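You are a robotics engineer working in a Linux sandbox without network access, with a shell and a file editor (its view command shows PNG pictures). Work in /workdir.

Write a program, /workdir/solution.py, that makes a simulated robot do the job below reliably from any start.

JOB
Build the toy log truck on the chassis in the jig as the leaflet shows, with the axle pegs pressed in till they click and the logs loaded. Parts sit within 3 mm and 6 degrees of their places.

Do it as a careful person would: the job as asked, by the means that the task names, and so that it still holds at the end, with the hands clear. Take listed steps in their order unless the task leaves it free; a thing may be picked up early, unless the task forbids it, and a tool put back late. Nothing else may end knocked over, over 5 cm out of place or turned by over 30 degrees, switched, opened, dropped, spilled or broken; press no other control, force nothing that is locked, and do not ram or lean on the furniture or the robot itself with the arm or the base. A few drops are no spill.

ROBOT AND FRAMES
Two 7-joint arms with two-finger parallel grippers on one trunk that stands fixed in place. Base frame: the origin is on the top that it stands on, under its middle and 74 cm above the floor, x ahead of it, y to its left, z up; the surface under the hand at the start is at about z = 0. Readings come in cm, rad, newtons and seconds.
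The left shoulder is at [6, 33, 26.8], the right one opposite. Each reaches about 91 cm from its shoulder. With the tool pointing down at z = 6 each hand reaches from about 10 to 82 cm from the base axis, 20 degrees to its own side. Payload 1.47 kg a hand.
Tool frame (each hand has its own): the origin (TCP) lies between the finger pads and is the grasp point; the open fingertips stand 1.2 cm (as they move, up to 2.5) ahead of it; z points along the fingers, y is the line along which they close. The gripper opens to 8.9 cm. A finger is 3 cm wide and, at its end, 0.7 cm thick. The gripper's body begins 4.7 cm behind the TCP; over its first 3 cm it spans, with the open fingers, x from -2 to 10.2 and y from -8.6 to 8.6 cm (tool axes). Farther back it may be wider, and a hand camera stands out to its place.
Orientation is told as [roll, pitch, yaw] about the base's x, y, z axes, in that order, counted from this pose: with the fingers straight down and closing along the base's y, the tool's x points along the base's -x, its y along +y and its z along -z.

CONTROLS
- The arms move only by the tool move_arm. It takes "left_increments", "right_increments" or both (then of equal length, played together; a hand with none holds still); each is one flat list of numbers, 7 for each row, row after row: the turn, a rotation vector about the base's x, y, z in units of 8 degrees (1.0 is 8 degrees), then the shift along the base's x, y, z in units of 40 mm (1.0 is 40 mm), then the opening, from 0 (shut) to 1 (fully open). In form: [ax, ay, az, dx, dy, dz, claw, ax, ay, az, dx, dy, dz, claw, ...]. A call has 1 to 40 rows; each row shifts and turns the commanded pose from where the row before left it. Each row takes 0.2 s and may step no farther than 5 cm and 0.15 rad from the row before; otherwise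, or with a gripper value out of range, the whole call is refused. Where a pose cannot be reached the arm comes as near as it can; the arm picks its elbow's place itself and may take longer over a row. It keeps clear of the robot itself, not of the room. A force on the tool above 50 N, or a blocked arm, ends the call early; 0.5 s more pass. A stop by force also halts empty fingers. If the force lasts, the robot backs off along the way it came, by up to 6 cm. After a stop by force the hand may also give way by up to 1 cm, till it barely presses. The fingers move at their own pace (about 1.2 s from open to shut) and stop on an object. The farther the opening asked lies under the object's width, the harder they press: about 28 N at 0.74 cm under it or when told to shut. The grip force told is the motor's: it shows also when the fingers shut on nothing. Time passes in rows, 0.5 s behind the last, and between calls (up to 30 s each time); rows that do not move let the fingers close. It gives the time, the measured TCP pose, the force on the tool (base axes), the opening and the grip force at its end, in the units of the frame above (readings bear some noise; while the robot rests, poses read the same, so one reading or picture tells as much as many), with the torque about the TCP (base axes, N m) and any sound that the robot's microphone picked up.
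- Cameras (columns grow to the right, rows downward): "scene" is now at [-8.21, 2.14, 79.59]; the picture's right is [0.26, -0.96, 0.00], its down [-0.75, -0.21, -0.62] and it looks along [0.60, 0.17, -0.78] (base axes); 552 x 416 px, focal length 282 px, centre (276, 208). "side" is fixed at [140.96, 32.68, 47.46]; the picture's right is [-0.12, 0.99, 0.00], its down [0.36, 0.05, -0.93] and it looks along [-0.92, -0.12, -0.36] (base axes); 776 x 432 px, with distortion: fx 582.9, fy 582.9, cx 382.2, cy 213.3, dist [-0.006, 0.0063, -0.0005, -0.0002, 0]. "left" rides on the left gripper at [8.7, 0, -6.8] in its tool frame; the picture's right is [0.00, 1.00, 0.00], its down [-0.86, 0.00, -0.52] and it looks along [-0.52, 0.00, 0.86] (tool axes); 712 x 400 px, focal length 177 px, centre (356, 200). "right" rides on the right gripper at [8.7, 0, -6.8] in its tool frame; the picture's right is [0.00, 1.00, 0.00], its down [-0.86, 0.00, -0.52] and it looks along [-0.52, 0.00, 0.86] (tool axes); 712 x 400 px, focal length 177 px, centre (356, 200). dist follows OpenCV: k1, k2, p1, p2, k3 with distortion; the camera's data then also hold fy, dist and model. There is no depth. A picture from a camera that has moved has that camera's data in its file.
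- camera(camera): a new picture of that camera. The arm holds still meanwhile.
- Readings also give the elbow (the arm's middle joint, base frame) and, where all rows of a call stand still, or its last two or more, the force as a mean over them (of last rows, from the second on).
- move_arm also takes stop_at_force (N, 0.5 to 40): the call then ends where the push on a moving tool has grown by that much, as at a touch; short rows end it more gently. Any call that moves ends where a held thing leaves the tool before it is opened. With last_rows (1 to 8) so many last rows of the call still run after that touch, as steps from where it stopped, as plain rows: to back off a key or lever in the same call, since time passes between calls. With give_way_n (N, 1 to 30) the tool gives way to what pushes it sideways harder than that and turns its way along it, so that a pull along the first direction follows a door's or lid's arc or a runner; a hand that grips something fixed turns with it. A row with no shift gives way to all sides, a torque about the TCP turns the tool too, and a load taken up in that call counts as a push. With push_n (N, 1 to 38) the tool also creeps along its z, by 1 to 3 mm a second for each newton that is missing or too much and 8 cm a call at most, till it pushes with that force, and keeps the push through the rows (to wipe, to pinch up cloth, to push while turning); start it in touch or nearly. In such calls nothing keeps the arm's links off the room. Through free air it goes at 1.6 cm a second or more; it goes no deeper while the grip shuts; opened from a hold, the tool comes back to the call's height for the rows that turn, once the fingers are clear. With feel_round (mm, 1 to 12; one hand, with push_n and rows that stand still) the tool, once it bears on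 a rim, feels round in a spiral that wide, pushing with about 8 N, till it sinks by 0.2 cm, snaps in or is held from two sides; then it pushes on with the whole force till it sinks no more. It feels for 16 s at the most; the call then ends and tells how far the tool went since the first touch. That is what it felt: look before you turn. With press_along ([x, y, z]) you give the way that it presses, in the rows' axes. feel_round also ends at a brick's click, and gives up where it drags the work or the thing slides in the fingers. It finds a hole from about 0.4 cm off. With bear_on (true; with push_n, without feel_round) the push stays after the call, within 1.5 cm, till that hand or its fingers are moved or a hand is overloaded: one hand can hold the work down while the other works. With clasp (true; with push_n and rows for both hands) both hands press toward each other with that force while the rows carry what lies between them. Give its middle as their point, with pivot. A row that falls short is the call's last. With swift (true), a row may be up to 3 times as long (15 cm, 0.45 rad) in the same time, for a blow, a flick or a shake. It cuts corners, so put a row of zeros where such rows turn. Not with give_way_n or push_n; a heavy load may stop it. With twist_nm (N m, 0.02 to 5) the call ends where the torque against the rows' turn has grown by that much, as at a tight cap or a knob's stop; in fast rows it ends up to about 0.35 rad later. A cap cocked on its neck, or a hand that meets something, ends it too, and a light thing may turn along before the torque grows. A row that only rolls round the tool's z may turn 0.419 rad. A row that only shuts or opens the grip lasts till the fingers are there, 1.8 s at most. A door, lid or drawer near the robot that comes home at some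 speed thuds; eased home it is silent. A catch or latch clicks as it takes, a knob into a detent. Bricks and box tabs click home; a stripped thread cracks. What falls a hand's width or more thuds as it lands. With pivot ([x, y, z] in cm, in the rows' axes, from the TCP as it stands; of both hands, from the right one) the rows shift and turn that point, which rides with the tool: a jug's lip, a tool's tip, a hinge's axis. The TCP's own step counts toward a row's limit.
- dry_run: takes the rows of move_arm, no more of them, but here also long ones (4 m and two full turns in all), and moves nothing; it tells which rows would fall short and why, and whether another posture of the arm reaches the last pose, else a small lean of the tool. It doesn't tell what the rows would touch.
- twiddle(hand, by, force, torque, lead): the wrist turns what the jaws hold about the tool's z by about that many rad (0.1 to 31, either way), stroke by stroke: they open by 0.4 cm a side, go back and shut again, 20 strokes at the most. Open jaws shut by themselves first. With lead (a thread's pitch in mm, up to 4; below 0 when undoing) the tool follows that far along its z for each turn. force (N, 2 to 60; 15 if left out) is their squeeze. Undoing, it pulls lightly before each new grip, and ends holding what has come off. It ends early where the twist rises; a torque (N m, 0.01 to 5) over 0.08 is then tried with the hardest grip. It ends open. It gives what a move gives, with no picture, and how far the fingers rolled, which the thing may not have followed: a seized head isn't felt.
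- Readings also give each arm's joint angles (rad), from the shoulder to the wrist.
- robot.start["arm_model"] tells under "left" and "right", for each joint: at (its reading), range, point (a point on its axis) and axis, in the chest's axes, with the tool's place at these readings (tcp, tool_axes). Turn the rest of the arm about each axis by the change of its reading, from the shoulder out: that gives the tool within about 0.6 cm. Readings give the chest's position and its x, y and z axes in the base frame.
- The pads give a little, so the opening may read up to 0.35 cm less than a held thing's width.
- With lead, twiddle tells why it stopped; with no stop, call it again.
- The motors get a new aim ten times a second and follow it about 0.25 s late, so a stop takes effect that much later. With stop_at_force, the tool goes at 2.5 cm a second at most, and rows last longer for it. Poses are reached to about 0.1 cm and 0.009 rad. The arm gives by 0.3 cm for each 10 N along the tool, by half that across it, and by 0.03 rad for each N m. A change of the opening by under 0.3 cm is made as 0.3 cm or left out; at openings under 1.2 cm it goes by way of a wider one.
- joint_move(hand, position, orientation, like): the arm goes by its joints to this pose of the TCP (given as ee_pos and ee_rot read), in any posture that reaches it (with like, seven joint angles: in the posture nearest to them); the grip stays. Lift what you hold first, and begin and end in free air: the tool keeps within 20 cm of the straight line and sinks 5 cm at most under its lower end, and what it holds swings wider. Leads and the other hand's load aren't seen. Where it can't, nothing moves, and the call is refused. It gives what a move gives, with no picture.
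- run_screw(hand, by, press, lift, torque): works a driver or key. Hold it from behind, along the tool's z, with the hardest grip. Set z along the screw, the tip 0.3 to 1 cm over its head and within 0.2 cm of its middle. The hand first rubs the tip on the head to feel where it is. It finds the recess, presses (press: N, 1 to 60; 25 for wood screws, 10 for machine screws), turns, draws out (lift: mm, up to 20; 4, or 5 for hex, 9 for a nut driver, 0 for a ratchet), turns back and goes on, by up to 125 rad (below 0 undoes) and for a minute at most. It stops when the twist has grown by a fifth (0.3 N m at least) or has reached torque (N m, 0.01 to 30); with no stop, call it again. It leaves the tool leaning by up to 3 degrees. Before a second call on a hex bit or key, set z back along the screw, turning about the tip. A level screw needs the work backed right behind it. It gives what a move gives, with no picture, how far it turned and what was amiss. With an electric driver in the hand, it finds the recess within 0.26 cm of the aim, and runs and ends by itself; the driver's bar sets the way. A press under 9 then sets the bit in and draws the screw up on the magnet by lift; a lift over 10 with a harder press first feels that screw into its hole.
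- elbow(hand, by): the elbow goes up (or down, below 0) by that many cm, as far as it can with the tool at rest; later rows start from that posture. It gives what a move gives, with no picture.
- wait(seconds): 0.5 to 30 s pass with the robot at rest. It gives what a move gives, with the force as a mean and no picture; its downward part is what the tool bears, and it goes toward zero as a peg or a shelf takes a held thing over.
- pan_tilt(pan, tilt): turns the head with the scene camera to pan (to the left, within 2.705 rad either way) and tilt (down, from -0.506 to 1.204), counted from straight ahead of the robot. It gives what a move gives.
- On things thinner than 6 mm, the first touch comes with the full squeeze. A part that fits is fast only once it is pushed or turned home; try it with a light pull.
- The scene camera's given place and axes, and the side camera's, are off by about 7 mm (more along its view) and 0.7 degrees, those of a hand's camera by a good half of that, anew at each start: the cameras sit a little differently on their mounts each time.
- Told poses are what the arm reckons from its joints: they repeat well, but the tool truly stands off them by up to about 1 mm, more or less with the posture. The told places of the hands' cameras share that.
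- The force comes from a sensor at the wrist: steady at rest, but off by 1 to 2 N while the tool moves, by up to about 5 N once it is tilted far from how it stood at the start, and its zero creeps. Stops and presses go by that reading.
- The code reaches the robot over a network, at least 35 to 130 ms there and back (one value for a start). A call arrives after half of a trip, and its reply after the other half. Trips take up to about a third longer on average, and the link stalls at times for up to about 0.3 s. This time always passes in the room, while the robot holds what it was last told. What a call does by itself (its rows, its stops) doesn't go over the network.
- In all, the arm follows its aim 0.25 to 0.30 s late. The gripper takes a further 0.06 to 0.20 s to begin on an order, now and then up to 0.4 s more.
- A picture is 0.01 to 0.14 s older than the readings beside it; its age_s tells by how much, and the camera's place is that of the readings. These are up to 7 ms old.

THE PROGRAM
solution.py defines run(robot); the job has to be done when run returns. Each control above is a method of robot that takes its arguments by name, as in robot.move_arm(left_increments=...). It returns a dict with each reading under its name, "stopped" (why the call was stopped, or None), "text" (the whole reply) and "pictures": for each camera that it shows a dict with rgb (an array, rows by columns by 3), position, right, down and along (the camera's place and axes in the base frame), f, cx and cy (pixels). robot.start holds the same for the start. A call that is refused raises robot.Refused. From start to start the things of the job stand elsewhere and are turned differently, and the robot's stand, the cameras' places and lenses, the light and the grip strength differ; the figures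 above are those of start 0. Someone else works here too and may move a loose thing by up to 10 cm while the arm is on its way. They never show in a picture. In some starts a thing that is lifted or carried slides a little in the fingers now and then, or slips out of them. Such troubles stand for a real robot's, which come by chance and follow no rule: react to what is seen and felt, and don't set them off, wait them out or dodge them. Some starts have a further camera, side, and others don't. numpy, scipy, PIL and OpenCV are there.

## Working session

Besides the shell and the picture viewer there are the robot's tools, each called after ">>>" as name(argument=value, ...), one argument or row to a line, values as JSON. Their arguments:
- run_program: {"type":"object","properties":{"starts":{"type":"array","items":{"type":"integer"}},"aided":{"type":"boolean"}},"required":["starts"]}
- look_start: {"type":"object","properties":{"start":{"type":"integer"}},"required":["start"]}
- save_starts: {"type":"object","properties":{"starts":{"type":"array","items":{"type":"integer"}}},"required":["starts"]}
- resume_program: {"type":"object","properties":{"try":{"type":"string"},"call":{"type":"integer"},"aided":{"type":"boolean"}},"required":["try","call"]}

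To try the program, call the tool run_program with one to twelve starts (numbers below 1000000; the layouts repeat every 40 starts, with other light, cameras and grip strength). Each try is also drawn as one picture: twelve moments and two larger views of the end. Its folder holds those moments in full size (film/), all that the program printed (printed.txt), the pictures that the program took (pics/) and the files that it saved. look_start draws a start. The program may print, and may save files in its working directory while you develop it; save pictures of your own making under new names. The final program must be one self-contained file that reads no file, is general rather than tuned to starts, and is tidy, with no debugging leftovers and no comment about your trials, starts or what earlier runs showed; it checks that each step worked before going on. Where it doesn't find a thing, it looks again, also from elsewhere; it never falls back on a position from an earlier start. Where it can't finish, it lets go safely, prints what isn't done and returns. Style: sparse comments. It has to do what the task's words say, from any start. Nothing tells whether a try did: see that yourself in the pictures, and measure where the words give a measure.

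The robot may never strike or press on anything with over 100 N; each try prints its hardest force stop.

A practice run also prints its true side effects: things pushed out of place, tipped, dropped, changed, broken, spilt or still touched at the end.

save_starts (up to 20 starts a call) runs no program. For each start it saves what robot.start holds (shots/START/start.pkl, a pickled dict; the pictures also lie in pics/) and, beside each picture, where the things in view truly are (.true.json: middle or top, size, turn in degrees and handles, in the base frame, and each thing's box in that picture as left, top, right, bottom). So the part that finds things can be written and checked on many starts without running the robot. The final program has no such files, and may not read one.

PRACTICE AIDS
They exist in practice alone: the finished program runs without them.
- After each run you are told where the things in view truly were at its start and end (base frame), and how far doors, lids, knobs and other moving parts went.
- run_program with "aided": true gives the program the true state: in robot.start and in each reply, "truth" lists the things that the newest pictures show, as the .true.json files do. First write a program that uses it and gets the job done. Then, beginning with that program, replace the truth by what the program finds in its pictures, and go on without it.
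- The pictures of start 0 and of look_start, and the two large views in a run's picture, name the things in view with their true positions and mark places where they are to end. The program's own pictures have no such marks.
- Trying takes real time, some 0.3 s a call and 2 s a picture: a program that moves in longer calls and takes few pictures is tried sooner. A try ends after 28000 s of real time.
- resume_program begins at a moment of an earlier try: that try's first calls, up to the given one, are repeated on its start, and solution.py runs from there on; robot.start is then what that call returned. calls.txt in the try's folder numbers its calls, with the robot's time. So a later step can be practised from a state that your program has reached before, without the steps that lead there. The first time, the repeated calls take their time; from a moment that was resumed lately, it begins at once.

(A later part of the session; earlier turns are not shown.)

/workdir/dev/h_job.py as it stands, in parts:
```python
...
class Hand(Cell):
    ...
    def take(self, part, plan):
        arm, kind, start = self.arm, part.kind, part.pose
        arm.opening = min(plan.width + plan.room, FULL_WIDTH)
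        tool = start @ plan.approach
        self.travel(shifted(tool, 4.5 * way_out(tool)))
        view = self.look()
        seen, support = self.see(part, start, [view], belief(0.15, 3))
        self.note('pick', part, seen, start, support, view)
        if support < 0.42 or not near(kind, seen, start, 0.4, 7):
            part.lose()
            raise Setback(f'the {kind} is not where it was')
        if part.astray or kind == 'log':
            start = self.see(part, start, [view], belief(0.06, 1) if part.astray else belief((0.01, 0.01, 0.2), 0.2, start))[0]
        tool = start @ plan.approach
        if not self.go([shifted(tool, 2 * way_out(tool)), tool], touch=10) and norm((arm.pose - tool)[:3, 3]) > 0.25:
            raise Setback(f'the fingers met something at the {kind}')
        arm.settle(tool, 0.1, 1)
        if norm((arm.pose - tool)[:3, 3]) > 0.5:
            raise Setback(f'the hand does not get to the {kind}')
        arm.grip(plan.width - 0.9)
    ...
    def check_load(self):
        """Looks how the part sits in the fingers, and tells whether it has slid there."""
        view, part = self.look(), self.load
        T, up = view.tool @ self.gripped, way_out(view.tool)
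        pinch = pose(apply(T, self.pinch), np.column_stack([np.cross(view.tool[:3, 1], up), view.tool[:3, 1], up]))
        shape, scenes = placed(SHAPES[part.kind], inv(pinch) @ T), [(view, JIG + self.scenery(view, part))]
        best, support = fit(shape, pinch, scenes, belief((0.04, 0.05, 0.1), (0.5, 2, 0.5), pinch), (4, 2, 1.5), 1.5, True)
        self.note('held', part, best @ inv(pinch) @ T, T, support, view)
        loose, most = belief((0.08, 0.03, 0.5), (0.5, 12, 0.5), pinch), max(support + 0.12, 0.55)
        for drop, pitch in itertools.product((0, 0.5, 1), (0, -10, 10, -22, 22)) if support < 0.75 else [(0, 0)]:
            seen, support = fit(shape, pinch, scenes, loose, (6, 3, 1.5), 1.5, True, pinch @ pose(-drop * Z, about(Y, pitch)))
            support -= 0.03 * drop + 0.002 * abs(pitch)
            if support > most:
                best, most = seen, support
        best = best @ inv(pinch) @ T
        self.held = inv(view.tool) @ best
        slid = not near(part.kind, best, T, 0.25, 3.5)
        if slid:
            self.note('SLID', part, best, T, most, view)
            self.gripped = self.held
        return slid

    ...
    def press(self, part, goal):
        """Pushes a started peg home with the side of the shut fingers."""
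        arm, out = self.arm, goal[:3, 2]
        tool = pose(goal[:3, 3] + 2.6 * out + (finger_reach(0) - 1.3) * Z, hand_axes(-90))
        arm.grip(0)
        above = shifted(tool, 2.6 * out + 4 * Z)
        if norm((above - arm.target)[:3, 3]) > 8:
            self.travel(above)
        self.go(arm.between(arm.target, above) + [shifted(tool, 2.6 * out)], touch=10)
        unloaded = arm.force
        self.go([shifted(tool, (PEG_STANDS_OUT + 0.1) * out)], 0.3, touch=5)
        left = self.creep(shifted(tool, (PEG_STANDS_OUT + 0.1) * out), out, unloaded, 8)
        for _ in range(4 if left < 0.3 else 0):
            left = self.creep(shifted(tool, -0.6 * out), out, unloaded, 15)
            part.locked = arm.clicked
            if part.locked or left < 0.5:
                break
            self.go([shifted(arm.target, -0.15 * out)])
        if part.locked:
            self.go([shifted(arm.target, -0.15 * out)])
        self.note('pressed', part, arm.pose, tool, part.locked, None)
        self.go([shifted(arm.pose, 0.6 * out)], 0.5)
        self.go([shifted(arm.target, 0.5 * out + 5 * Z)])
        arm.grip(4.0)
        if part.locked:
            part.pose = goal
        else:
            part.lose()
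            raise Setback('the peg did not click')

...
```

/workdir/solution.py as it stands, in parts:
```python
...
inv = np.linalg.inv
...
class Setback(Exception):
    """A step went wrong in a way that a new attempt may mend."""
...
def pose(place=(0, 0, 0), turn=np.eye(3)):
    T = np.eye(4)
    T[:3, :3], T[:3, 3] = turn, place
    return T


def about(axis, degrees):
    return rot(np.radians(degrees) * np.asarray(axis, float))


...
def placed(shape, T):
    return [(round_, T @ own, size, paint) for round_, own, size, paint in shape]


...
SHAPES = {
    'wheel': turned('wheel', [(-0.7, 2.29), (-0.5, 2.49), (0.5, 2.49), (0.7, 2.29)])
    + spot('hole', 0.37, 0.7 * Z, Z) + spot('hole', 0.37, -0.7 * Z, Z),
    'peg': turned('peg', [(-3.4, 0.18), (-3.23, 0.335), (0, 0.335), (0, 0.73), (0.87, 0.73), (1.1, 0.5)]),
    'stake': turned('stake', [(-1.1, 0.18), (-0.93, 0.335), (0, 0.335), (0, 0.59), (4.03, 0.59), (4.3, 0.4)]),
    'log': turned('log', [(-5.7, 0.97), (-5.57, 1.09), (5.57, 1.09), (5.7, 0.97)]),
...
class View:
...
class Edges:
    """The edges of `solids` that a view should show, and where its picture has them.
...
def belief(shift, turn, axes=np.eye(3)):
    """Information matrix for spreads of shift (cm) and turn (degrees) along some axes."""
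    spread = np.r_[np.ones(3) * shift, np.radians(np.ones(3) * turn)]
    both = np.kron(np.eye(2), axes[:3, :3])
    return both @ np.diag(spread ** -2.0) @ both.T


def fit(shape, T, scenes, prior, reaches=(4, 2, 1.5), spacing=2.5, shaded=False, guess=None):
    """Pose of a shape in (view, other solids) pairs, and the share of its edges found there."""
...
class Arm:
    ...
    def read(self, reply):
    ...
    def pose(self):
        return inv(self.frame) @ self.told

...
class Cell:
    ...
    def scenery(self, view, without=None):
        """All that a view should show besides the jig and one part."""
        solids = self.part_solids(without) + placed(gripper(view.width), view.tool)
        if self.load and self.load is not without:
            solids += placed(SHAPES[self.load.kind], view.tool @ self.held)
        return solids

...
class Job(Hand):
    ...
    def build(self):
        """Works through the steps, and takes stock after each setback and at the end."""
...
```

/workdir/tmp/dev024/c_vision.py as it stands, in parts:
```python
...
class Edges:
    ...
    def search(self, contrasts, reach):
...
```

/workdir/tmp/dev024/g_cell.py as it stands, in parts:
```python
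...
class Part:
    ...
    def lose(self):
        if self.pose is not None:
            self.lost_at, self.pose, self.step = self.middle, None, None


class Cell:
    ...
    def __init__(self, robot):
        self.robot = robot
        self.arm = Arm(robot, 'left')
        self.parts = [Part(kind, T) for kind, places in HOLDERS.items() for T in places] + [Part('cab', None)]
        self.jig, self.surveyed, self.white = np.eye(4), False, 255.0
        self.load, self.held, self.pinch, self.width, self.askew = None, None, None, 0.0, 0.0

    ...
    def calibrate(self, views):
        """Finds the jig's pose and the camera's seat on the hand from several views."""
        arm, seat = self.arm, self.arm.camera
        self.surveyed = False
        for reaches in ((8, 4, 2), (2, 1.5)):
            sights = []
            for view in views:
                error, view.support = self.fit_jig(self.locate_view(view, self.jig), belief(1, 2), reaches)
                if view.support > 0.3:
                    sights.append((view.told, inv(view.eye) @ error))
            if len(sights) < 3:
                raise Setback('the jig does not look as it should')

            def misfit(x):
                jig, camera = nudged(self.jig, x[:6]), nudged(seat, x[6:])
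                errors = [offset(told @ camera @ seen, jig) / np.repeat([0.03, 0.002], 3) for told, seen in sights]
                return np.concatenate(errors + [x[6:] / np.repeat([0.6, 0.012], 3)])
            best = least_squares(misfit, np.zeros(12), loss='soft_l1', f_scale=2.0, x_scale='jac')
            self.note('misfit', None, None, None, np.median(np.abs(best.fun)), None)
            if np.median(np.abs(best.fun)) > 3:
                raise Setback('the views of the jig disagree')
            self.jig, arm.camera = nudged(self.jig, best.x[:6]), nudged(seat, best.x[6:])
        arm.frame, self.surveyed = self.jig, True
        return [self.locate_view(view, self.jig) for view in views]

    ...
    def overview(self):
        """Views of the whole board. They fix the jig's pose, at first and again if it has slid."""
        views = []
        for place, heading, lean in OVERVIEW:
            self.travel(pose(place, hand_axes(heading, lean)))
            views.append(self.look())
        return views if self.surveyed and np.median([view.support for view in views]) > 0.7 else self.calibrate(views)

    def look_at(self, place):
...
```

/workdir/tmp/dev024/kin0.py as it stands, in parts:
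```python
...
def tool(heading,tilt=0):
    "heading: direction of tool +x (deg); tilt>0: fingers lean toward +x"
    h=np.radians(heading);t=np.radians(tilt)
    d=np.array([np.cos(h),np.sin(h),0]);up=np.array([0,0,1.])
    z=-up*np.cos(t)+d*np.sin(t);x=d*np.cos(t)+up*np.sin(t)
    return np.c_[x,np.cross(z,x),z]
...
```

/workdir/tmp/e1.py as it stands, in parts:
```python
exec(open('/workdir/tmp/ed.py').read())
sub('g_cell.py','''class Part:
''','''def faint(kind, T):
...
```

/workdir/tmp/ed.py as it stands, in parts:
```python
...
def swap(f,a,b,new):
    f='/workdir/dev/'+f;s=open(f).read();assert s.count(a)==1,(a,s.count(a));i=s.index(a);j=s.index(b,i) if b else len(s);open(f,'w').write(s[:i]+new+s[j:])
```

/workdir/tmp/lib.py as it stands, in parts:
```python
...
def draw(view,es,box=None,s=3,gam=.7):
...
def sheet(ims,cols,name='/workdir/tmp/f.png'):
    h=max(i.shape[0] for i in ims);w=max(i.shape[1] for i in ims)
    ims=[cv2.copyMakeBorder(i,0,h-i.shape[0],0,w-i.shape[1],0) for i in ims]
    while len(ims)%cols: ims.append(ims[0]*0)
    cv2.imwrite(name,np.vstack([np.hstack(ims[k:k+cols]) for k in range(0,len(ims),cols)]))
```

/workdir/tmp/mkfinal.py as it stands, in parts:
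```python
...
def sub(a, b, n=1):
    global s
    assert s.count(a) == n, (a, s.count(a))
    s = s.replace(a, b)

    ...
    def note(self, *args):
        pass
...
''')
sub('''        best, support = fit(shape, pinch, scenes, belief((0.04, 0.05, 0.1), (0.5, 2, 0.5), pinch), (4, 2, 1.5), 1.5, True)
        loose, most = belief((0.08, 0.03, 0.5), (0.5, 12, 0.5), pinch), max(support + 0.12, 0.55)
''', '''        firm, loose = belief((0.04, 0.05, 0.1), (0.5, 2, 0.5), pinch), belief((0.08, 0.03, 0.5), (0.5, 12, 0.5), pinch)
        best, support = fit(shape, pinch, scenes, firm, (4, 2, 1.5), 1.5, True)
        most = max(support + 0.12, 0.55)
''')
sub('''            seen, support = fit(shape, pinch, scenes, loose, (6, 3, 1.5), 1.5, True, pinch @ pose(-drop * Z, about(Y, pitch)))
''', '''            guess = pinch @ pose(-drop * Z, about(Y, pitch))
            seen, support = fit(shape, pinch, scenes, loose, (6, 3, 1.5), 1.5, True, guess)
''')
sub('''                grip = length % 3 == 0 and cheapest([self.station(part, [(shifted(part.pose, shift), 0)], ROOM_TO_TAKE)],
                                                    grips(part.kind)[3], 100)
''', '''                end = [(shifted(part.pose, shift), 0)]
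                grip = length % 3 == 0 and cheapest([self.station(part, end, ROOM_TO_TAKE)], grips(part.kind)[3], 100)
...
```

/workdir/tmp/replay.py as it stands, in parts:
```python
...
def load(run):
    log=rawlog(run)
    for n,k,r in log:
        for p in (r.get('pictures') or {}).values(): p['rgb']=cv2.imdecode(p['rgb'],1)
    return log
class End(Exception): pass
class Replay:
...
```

```bash
cd /workdir && cat > tmp/w1.py <<'EOF'
exec(open('/workdir/tmp/replay.py').read())
import io,contextlib
np.set_printoptions(precision=2,suppress=True,linewidth=200)
# replays a logged run with the code as it was, and pickles the state at each check_load
run=sys.argv[1];last=int(sys.argv[2])
src=open(f'/workdir/runs/{run}/solution.py').read();G={'__name__':'m'};exec(src,G)
log=load(run);R=Replay(log);job=G['Job'](R);out=[]
orig=G['Hand'].check_load
def cl(s):
    look=s.look;keep=[]
    def lk(): keep.append(look());return keep[-1]
    s.look=lk;held=getattr(s,'gripped',s.held);r=orig(s);del s.look
    v=keep[0];out.append(dict(i=R.i,kind=s.load.kind,held=held,after=s.held,pinch=s.pinch,view=dict(v.__dict__),others=G['JIG']+s.scenery(v,s.load),slid=r))
    if R.i>=last: raise End('done')
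    return r
G['Hand'].check_load=cl
try:
    with contextlib.redirect_stdout(io.StringIO()): job.build()
except End as e: print(run,'end',e,len(out))
for o in out: o['view']['rgb']=o['view']['rgb'].astype('u1')
pickle.dump(out,open(f'/workdir/tmp/held_{run}.pkl','wb'))
EOF
export OMP_NUM_THREADS=1 OPENBLAS_NUM_THREADS=1
(timeout 500 python3 tmp/w1.py 030_start209 96 & timeout 500 python3 tmp/w1.py 024_start221 85; wait; timeout 500 python3 tmp/w1.py 023_start201 116)
cat > tmp/w2.py <<'EOF'
exec(open('/workdir/tmp/replay.py').read())
ims=[]
for run in ('030_start209','024_start221','023_start201'):
    o=pickle.load(open(f'/workdir/tmp/held_{run}.pkl','rb'))[-1];v=View.__new__(View);v.__dict__=o['view'];v.rgb=v.rgb.astype('f4')
    print(o['i'],o['kind'],o['slid'])
    for H in (o['held'],o['after']):
        E=Edges(v,placed(SHAPES[o['kind']],v.tool@H),o['others'],2,1.5,True);ims.append(draw(v,[E],(296,165,416,275),5,.55))
sheet(ims[::2]+ims[1::2],3)
EOF
python3 tmp/w2.py
```

```text
030_start209 end done 5
024_start221 end done 4
023_start201 end done 8
96 wheel True
85 wheel True
116 wheel True
```

View /workdir/tmp/f.png

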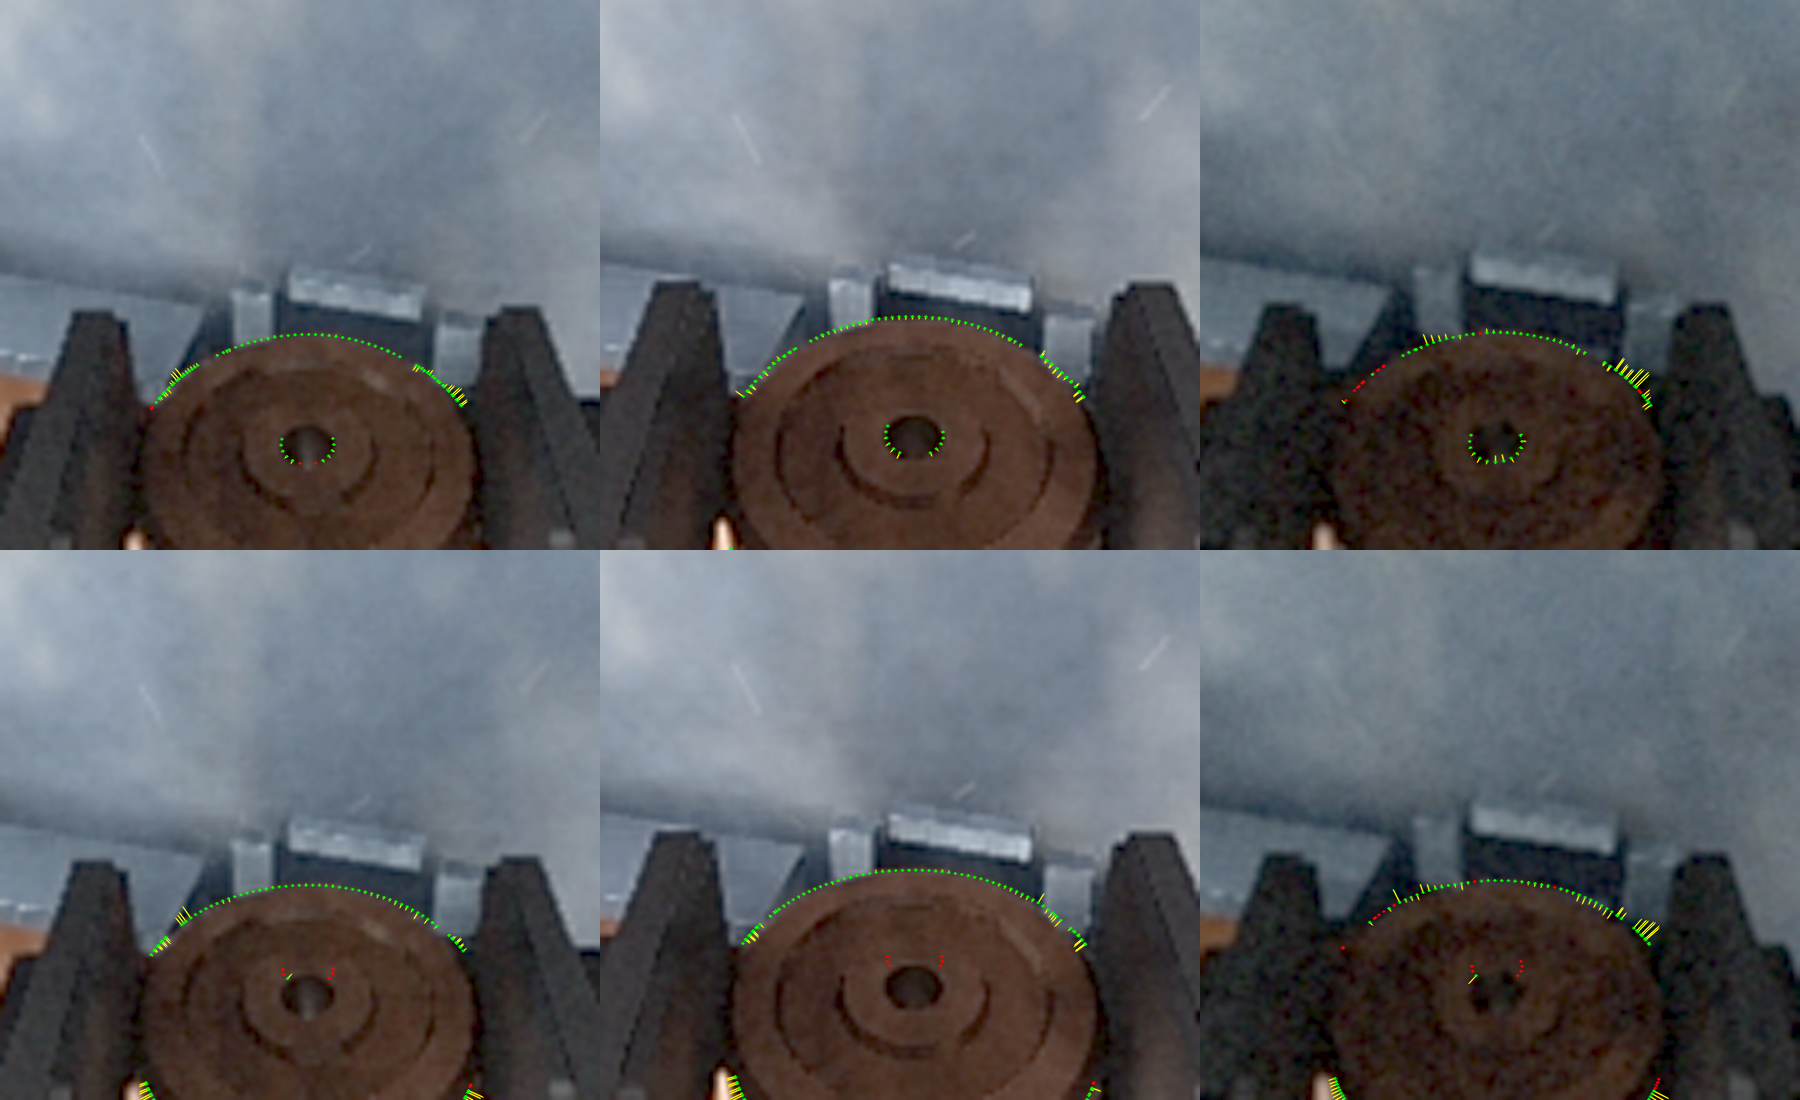

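```bash
cd /workdir && sed -i 's/(296,165,416,275),5,.55/(296,215,416,325),4,.55/' tmp/w2.py && python3 tmp/w2.py
```

```text
96 wheel True
85 wheel True
116 wheel True
```

View /workdir/tmp/f.png

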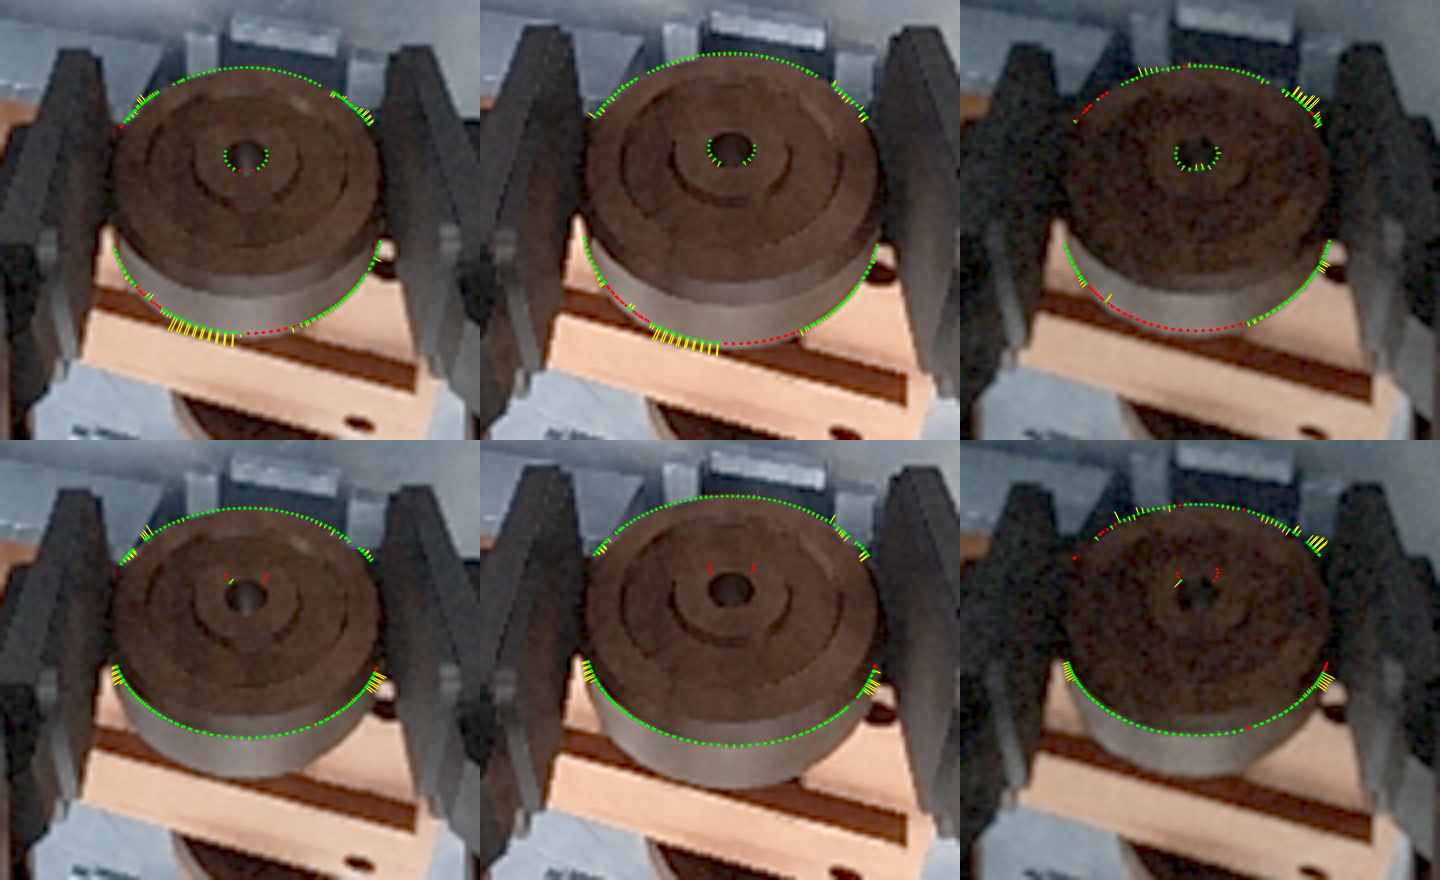

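```bash
cd /workdir && grep -h -B1 'SLID' runs/0[123]*/notes.txt | grep -v '^--' | sed 's/ jig.*//; s/^[^ ]* [^ ]* //' | paste - - | sed 's/  */ /g' | cut -c1-200; python3 - <<'EOF'
import glob,re,numpy as np,collections
d=collections.defaultdict(list)
for f in glob.glob('/workdir/runs/0[123]*/notes.txt'):
    for l in open(f):
        m=re.search(r' held (?:<.*> )?(\w+) \[.*?\] \[.*?\] (\S+) jig',l)
        if m: d[m[1]].append(float(m[2]))
for k,v in d.items(): print(k,len(v),np.percentile(v,[0,1,5,25,50]).round(2))
EOF
```

```text
held cab [-0.23 0.01 -0.18] [0. 1.9 0. ] 0.78	SLID cab [-0.23 0.01 -0.18] [0. 1.9 0. ] 0.90
held cab [ 0. 0.22 -0.26] [ 2.9 -0.1 0.1] 0.82	SLID cab [ 0. 0.22 -0.26] [ 2.9 -0.1 0.1] 0.94
held cab [ 0.17 0.08 -0.21] [-0.1 0.2 0. ] 0.77	SLID cab [ 0.17 0.08 -0.21] [-0.1 0.2 0. ] 0.89
held cab [-0.28 -0.09 -0.18] [-0.4 2.9 -0.1] 0.65	SLID cab [ 0.6 -0.01 0. ] [-0. -7.6 -0. ] 0.80
held cab [-0.02 0. -0.01] [0. 0.2 0.1] 0.58	SLID cab [-0.79 -0.09 -0.35] [-0.3 7.9 -0.2] 0.96
held <-0.14 -0.14 0.04 t2 y90> cab [-0.11 0.04 -0.24] [0.2 2.1 0.2] 0.82	SLID <-0.14 -0.14 0.04 t2 y90> cab [-0.11 0.04 -0.24] [0.2 2.1 0.2] 0.94
held <-0.12 0.03 -0.09 t0 y90> cab [-0.02 -0.01 -0.52] [0.2 0.5 0.1] 0.96	SLID <-0.12 0.03 -0.09 t0 y90> cab [-0.02 -0.01 -0.52] [0.2 0.5 0.1] 1.08
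held cab [ 0.18 -0.01 0.11] [ 0.1 -2.5 -0. ] 0.38	SLID cab [ 0.28 0. -0.54] [ 0. -3.2 -0. ] 0.74
held <0.03 0.01 -0.02 t90 y2> peg [0.02 0.02 0.06] [-4.1 -0. 0.1] 0.93	SLID <0.03 0.01 -0.02 t90 y2> peg [0.02 0.02 0.06] [-4.1 -0. 0.1] 1.05
held <-0.02 -0.01 -0.05 t86 y99> wheel [-0. 0.05 0.04] [ 4.5 -0. -0. ] 0.89	SLID <-0.02 -0.01 -0.05 t86 y99> wheel [-0. 0.05 0.04] [ 4.5 -0. -0. ] 1.01
held <-0.04 0.07 -0.10 t1 y128> stake [ 0.01 -0.01 0.11] [-0.7 -1.2 0. ] 0.75	SLID <-0.12 0.12 -0.17 t1 y128> stake [ 0.16 -0.09 0.19] [-1.8 -3.1 -0. ] 0.94
held <-0.11 0.15 -0.14 t3 y113> stake [-0.03 0.02 0. ] [0.4 0.4 0. ] 0.70	SLID <-0.03 0.08 -0.25 t3 y113> stake [-0.18 0.17 0.12] [3.1 3.1 0. ] 0.92
held <-0.09 0.07 -0.15 t90 y90> log [ 0.02 0.06 -0.06] [ 0. -0.6 -0.4] 0.38	SLID <-0.10 0.06 -0.00 t90 y90> log [ 0.03 0.07 -0.2 ] [-0. -7.3 -1.9] 0.71
held wheel [0. 0.01 0.01] [-1.1 0. -0.3] 0.49	SLID wheel [ 0.09 0.02 -0.39] [ 8.3 -0. 2.1] 0.61
held cab [ 0.01 -0.13 -0.56] [-1.1 0.4 0.2] 0.92	SLID cab [ 0.01 -0.13 -0.56] [-1.1 0.4 0.2] 1.04
held wheel [0.01 0.02 0.04] [-0.2 0. -0.1] 0.64	SLID wheel [ 0.08 0.05 -0.35] [ 9.7 -0. 2.6] 0.76
held <-0.06 0.05 -0.37 t0 y90> cab [ 0.04 -0. -0.04] [ 0.1 -0.8 -0.2] 0.45	SLID <-0.05 0.04 0.00 t0 y90> cab [ 0.02 0.01 -0.41] [ 0.1 -0.6 0. ] 0.78
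held <-0.12 0.18 -0.21 t90 y-181> peg [-0.02 0.02 0.04] [-3.7 -0. -0.2] 0.91	SLID <-0.12 0.18 -0.21 t90 y-181> peg [-0.02 0.02 0.04] [-3.7 -0. -0.2] 1.03
held <-0.07 0.08 0.01 t92 y-174> peg [0.01 0.03 0.14] [-4.4 -0. -0.1] 0.96	SLID <-0.07 0.08 0.01 t92 y-174> peg [0.01 0.03 0.14] [-4.4 -0. -0.1] 1.08
held <0.01 -0.03 -0.00 t90 y0> wheel [-0. 0. 0.03] [-1. 0. -0.2] 0.63	SLID <-0.07 -0.07 0.41 t90 y0> wheel [ 0.08 0.04 -0.38] [ 9.2 -0. 2.5] 0.76
wheel 421 [0.23 0.34 0.49 0.75 0.94]
peg 341 [0.65 0.81 0.87 0.92 0.95]
cab 99 [0.38 0.45 0.64 0.78 0.83]
stake 264 [0.31 0.73 0.8  0.9  0.96]
log 189 [0.04 0.09 0.28 0.48 0.6 ]
```

```bash
cd /workdir && python3 - <<'EOF'
exec(open('tmp/ed.py').read())
swap('h_job.py','''        best, support = fit(shape, pinch, scenes, belief((0.04''','''        best = best @ inv(pinch) @ T
''','''        firm, loose = belief((0.04, 0.05, 0.1), (0.5, 2, 0.5), pinch), belief((0.08, 0.03, 0.5), (0.5, 12, 0.5), pinch)
        best, support = fit(shape, pinch, scenes, firm, (4, 2, 1.5), 1.5, True)
        self.note('held', part, best @ inv(pinch) @ T, T, support, view)
        most = max(support + 0.25, 0.55)
        for drop, pitch in itertools.product((0, 0.5, 1), (0, -10, 10, -22, 22)) if most < 1 else []:
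            guess = pinch @ pose(-drop * Z, about(Y, pitch))
            seen, support = fit(shape, pinch, scenes, loose, (6, 3, 1.5), 1.5, True, guess)
            support -= 0.03 * drop + 0.002 * abs(pitch)
            if support > most:
                best, most = seen, support
''')
sub('h_job.py','range(4 if left < 0.3 else 0)','range(6 if left < 0.3 else 0)')
sub('h_job.py','''            part.lose()
            raise Setback('the peg did not click')''','''            part.lose()
            self.jolted = True
            raise Setback('the peg did not click')''')
sub('g_cell.py','self.jig, self.surveyed, self.white = np.eye(4), False, 255.0','self.jig, self.surveyed, self.jolted, self.white = np.eye(4), False, False, 255.0')
sub('g_cell.py','''        self.surveyed = False
''','''        self.surveyed = self.jolted = False
''')
sub('g_cell.py','''at first and again if it has slid."""''','''at first and again if it may have slid."""''')
sub('g_cell.py','''        return views if self.surveyed and np.median([view.support for view in views]) > 0.7 else self.calibrate(views)
''','''        steady = self.surveyed and not self.jolted and np.median([view.support for view in views]) > 0.7
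        return views if steady else self.calibrate(views)
''')
s=open('tmp/mkfinal.py').read()
a=s.index("sub('''        best, support = fit(shape, pinch");b=s.index("sub('''                grip = length % 3")
open('tmp/mkfinal.py','w').write(s[:a]+s[b:])
EOF
./mk.sh; python3 tmp/mkfinal.py; awk 'length>120' fin/solution.py; sed -n '/def check_load/,/def let_go/p' fin/solution.py; export OMP_NUM_THREADS=1 OPENBLAS_NUM_THREADS=1; timeout 300 python3 tmp/blind.py 3 24; cat tmp/ev.sh
```

```text
    def check_load(self):
        """Looks how the part sits in the fingers, and tells whether it has slid there."""
        view, part = self.look(), self.load
        T, up = view.tool @ self.gripped, way_out(view.tool)
        pinch = pose(apply(T, self.pinch), np.column_stack([np.cross(view.tool[:3, 1], up), view.tool[:3, 1], up]))
        shape, scenes = placed(SHAPES[part.kind], inv(pinch) @ T), [(view, JIG + self.scenery(view, part))]
        firm, loose = belief((0.04, 0.05, 0.1), (0.5, 2, 0.5), pinch), belief((0.08, 0.03, 0.5), (0.5, 12, 0.5), pinch)
        best, support = fit(shape, pinch, scenes, firm, (4, 2, 1.5), 1.5, True)
        most = max(support + 0.25, 0.55)
        for drop, pitch in itertools.product((0, 0.5, 1), (0, -10, 10, -22, 22)) if most < 1 else []:
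            guess = pinch @ pose(-drop * Z, about(Y, pitch))
            seen, support = fit(shape, pinch, scenes, loose, (6, 3, 1.5), 1.5, True, guess)
            support -= 0.03 * drop + 0.002 * abs(pitch)
            if support > most:
                best, most = seen, support
        best = best @ inv(pinch) @ T
        self.held = inv(view.tool) @ best
        slid = not near(part.kind, best, T, 0.25, 3.5)
        if slid:
            self.gripped = self.held
        return slid

    def creep(self, tool, back, unloaded, limit):
        """Pushes on in short steps till the pose, a click or the force limit, and tells what is left.

        On a level way the hand keeps in line; going down it follows what guides it sideways.
        """
        arm, eased = self.arm, 0
        for _ in range(30):
            error, force = offset(tool, arm.pose)[:3], arm.force - unloaded
            left, push = -error @ back, force @ back
            guided = back[2] > 0.5 and norm(force[:2]) > 2.5 and eased < 6
            if left < 0.05 or push > limit and not guided or arm.clicked:
                break
            aside = 0.03 * (force - push * back) * guided if back[2] > 0.5 else 0.7 * (error + left * back)
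            step = 0 if push > limit else 0.15 if push > limit - 5 else 0.25
            eased += push > limit
            self.go([shifted(arm.target, np.clip(aside, -0.15, 0.15) - step * back)])
        return left

    def put(self, part, end, options):
        """Carries the held part over and seats it, trying round the aim where it does not go in."""
        arm, kind, lead = self.arm, part.kind, LEAD[part.kind]
        back = end[:3, 2] if kind == 'peg' else Z
        apart = {'wheel': 0.8, 'log': -0.1}.get(kind, 0) * np.sign(round(end[1, 3], 1)) * Y
        self.travel(shifted(end, (lead + 1.3) * back + apart) @ inv(self.held), self.way_off(part))
        clear, tries = lead + 0.25, aims(kind, end)
        for _ in range(len(tries)):
            if self.check_load():
                end, tries = self.replan(options), aims(kind, end)
                self.travel(shifted(end, (lead + 1.3) * back + apart) @ inv(self.held))
                self.check_load()
            tool = shifted(end, tries.pop(0) + apart * (kind == 'log')) @ inv(self.held)
            before = shifted(tool, clear * back)
            self.go([before])
            arm.settle(before, 0.2 if kind == 'log' else np.where(np.abs(back) > 0.5, 0.2, 0.06))
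            unloaded, beyond = arm.force, 0.15 * (kind not in ('peg', 'log'))
            self.go([shifted(arm.target, -(clear + beyond) * back)], 0.25, touch=min(PUSH[kind] + 2, 5))
            left = self.creep(shifted(tool, -2 * beyond * back), back, unloaded, PUSH[kind]) - 2 * beyond
            if left < SHORT[kind]:
                return self.let_go(arm.pose @ self.held)
            self.go([shifted(tool, (lead + 1.3) * back)], 0.5)
        raise Setback(f'the {kind} does not go in')

    def let_go(self, T):
3 [] 468s w3.2/6 p4.6/7 c4.7/6 s3.8/7 l5.6/10 cab@8(c9 l30 s0.97)
24 [] 485s w3.2/6 p4.4/7 c4.2/6 s3.7/7 l5.4/10 cab@8(c6 l30 s0.93) log11
#!/bin/sh
# events of a batch: tmp/ev.sh 008
for d in /workdir/runs/$1_start*; do echo "== $(basename $d) inserts: $(grep ' insert ' $d/notes.txt | sed 's/.* insert \(.\)[a-z]* .*\] \([-0-9.]*\) F.*/\1\2/' | awk '{v=substr($0,2)+0; if (v>=0.27) printf "%s ",$0}') $(grep real $d/notes.txt | cut -c1-22)"
grep -E "SLID|SETBACK|STOP|REFUSED|slid|Traceback|Error|TEXT|found|aside" $d/notes.txt | grep -v "heard: snap" | grep -vE "${2:-zzzz}" | sed 's/ jig \[.*//; s/  */ /g; s/(the readings.*//' | cut -c1-130 | awk '{k=$3$4$5$6$7; if (k!=p) print; p=k}' | head -${3:-14}; done
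```

```bash
cd /workdir && python3 tmp/mkfinal.py && cp fin/solution.py solution.py && wc solution.py && python3 -c "import ast;ast.parse(open('solution.py').read())" && md5sum solution.py fin/solution.py && ls
```

```text
 1888 11910 93684 solution.py
4875761c745fd163f56f1a9fe6b27416  solution.py
4875761c745fd163f56f1a9fe6b27416  fin/solution.py
dev
fin
mk.sh
pics
runs
shots
solution.py
start0
tmp
```

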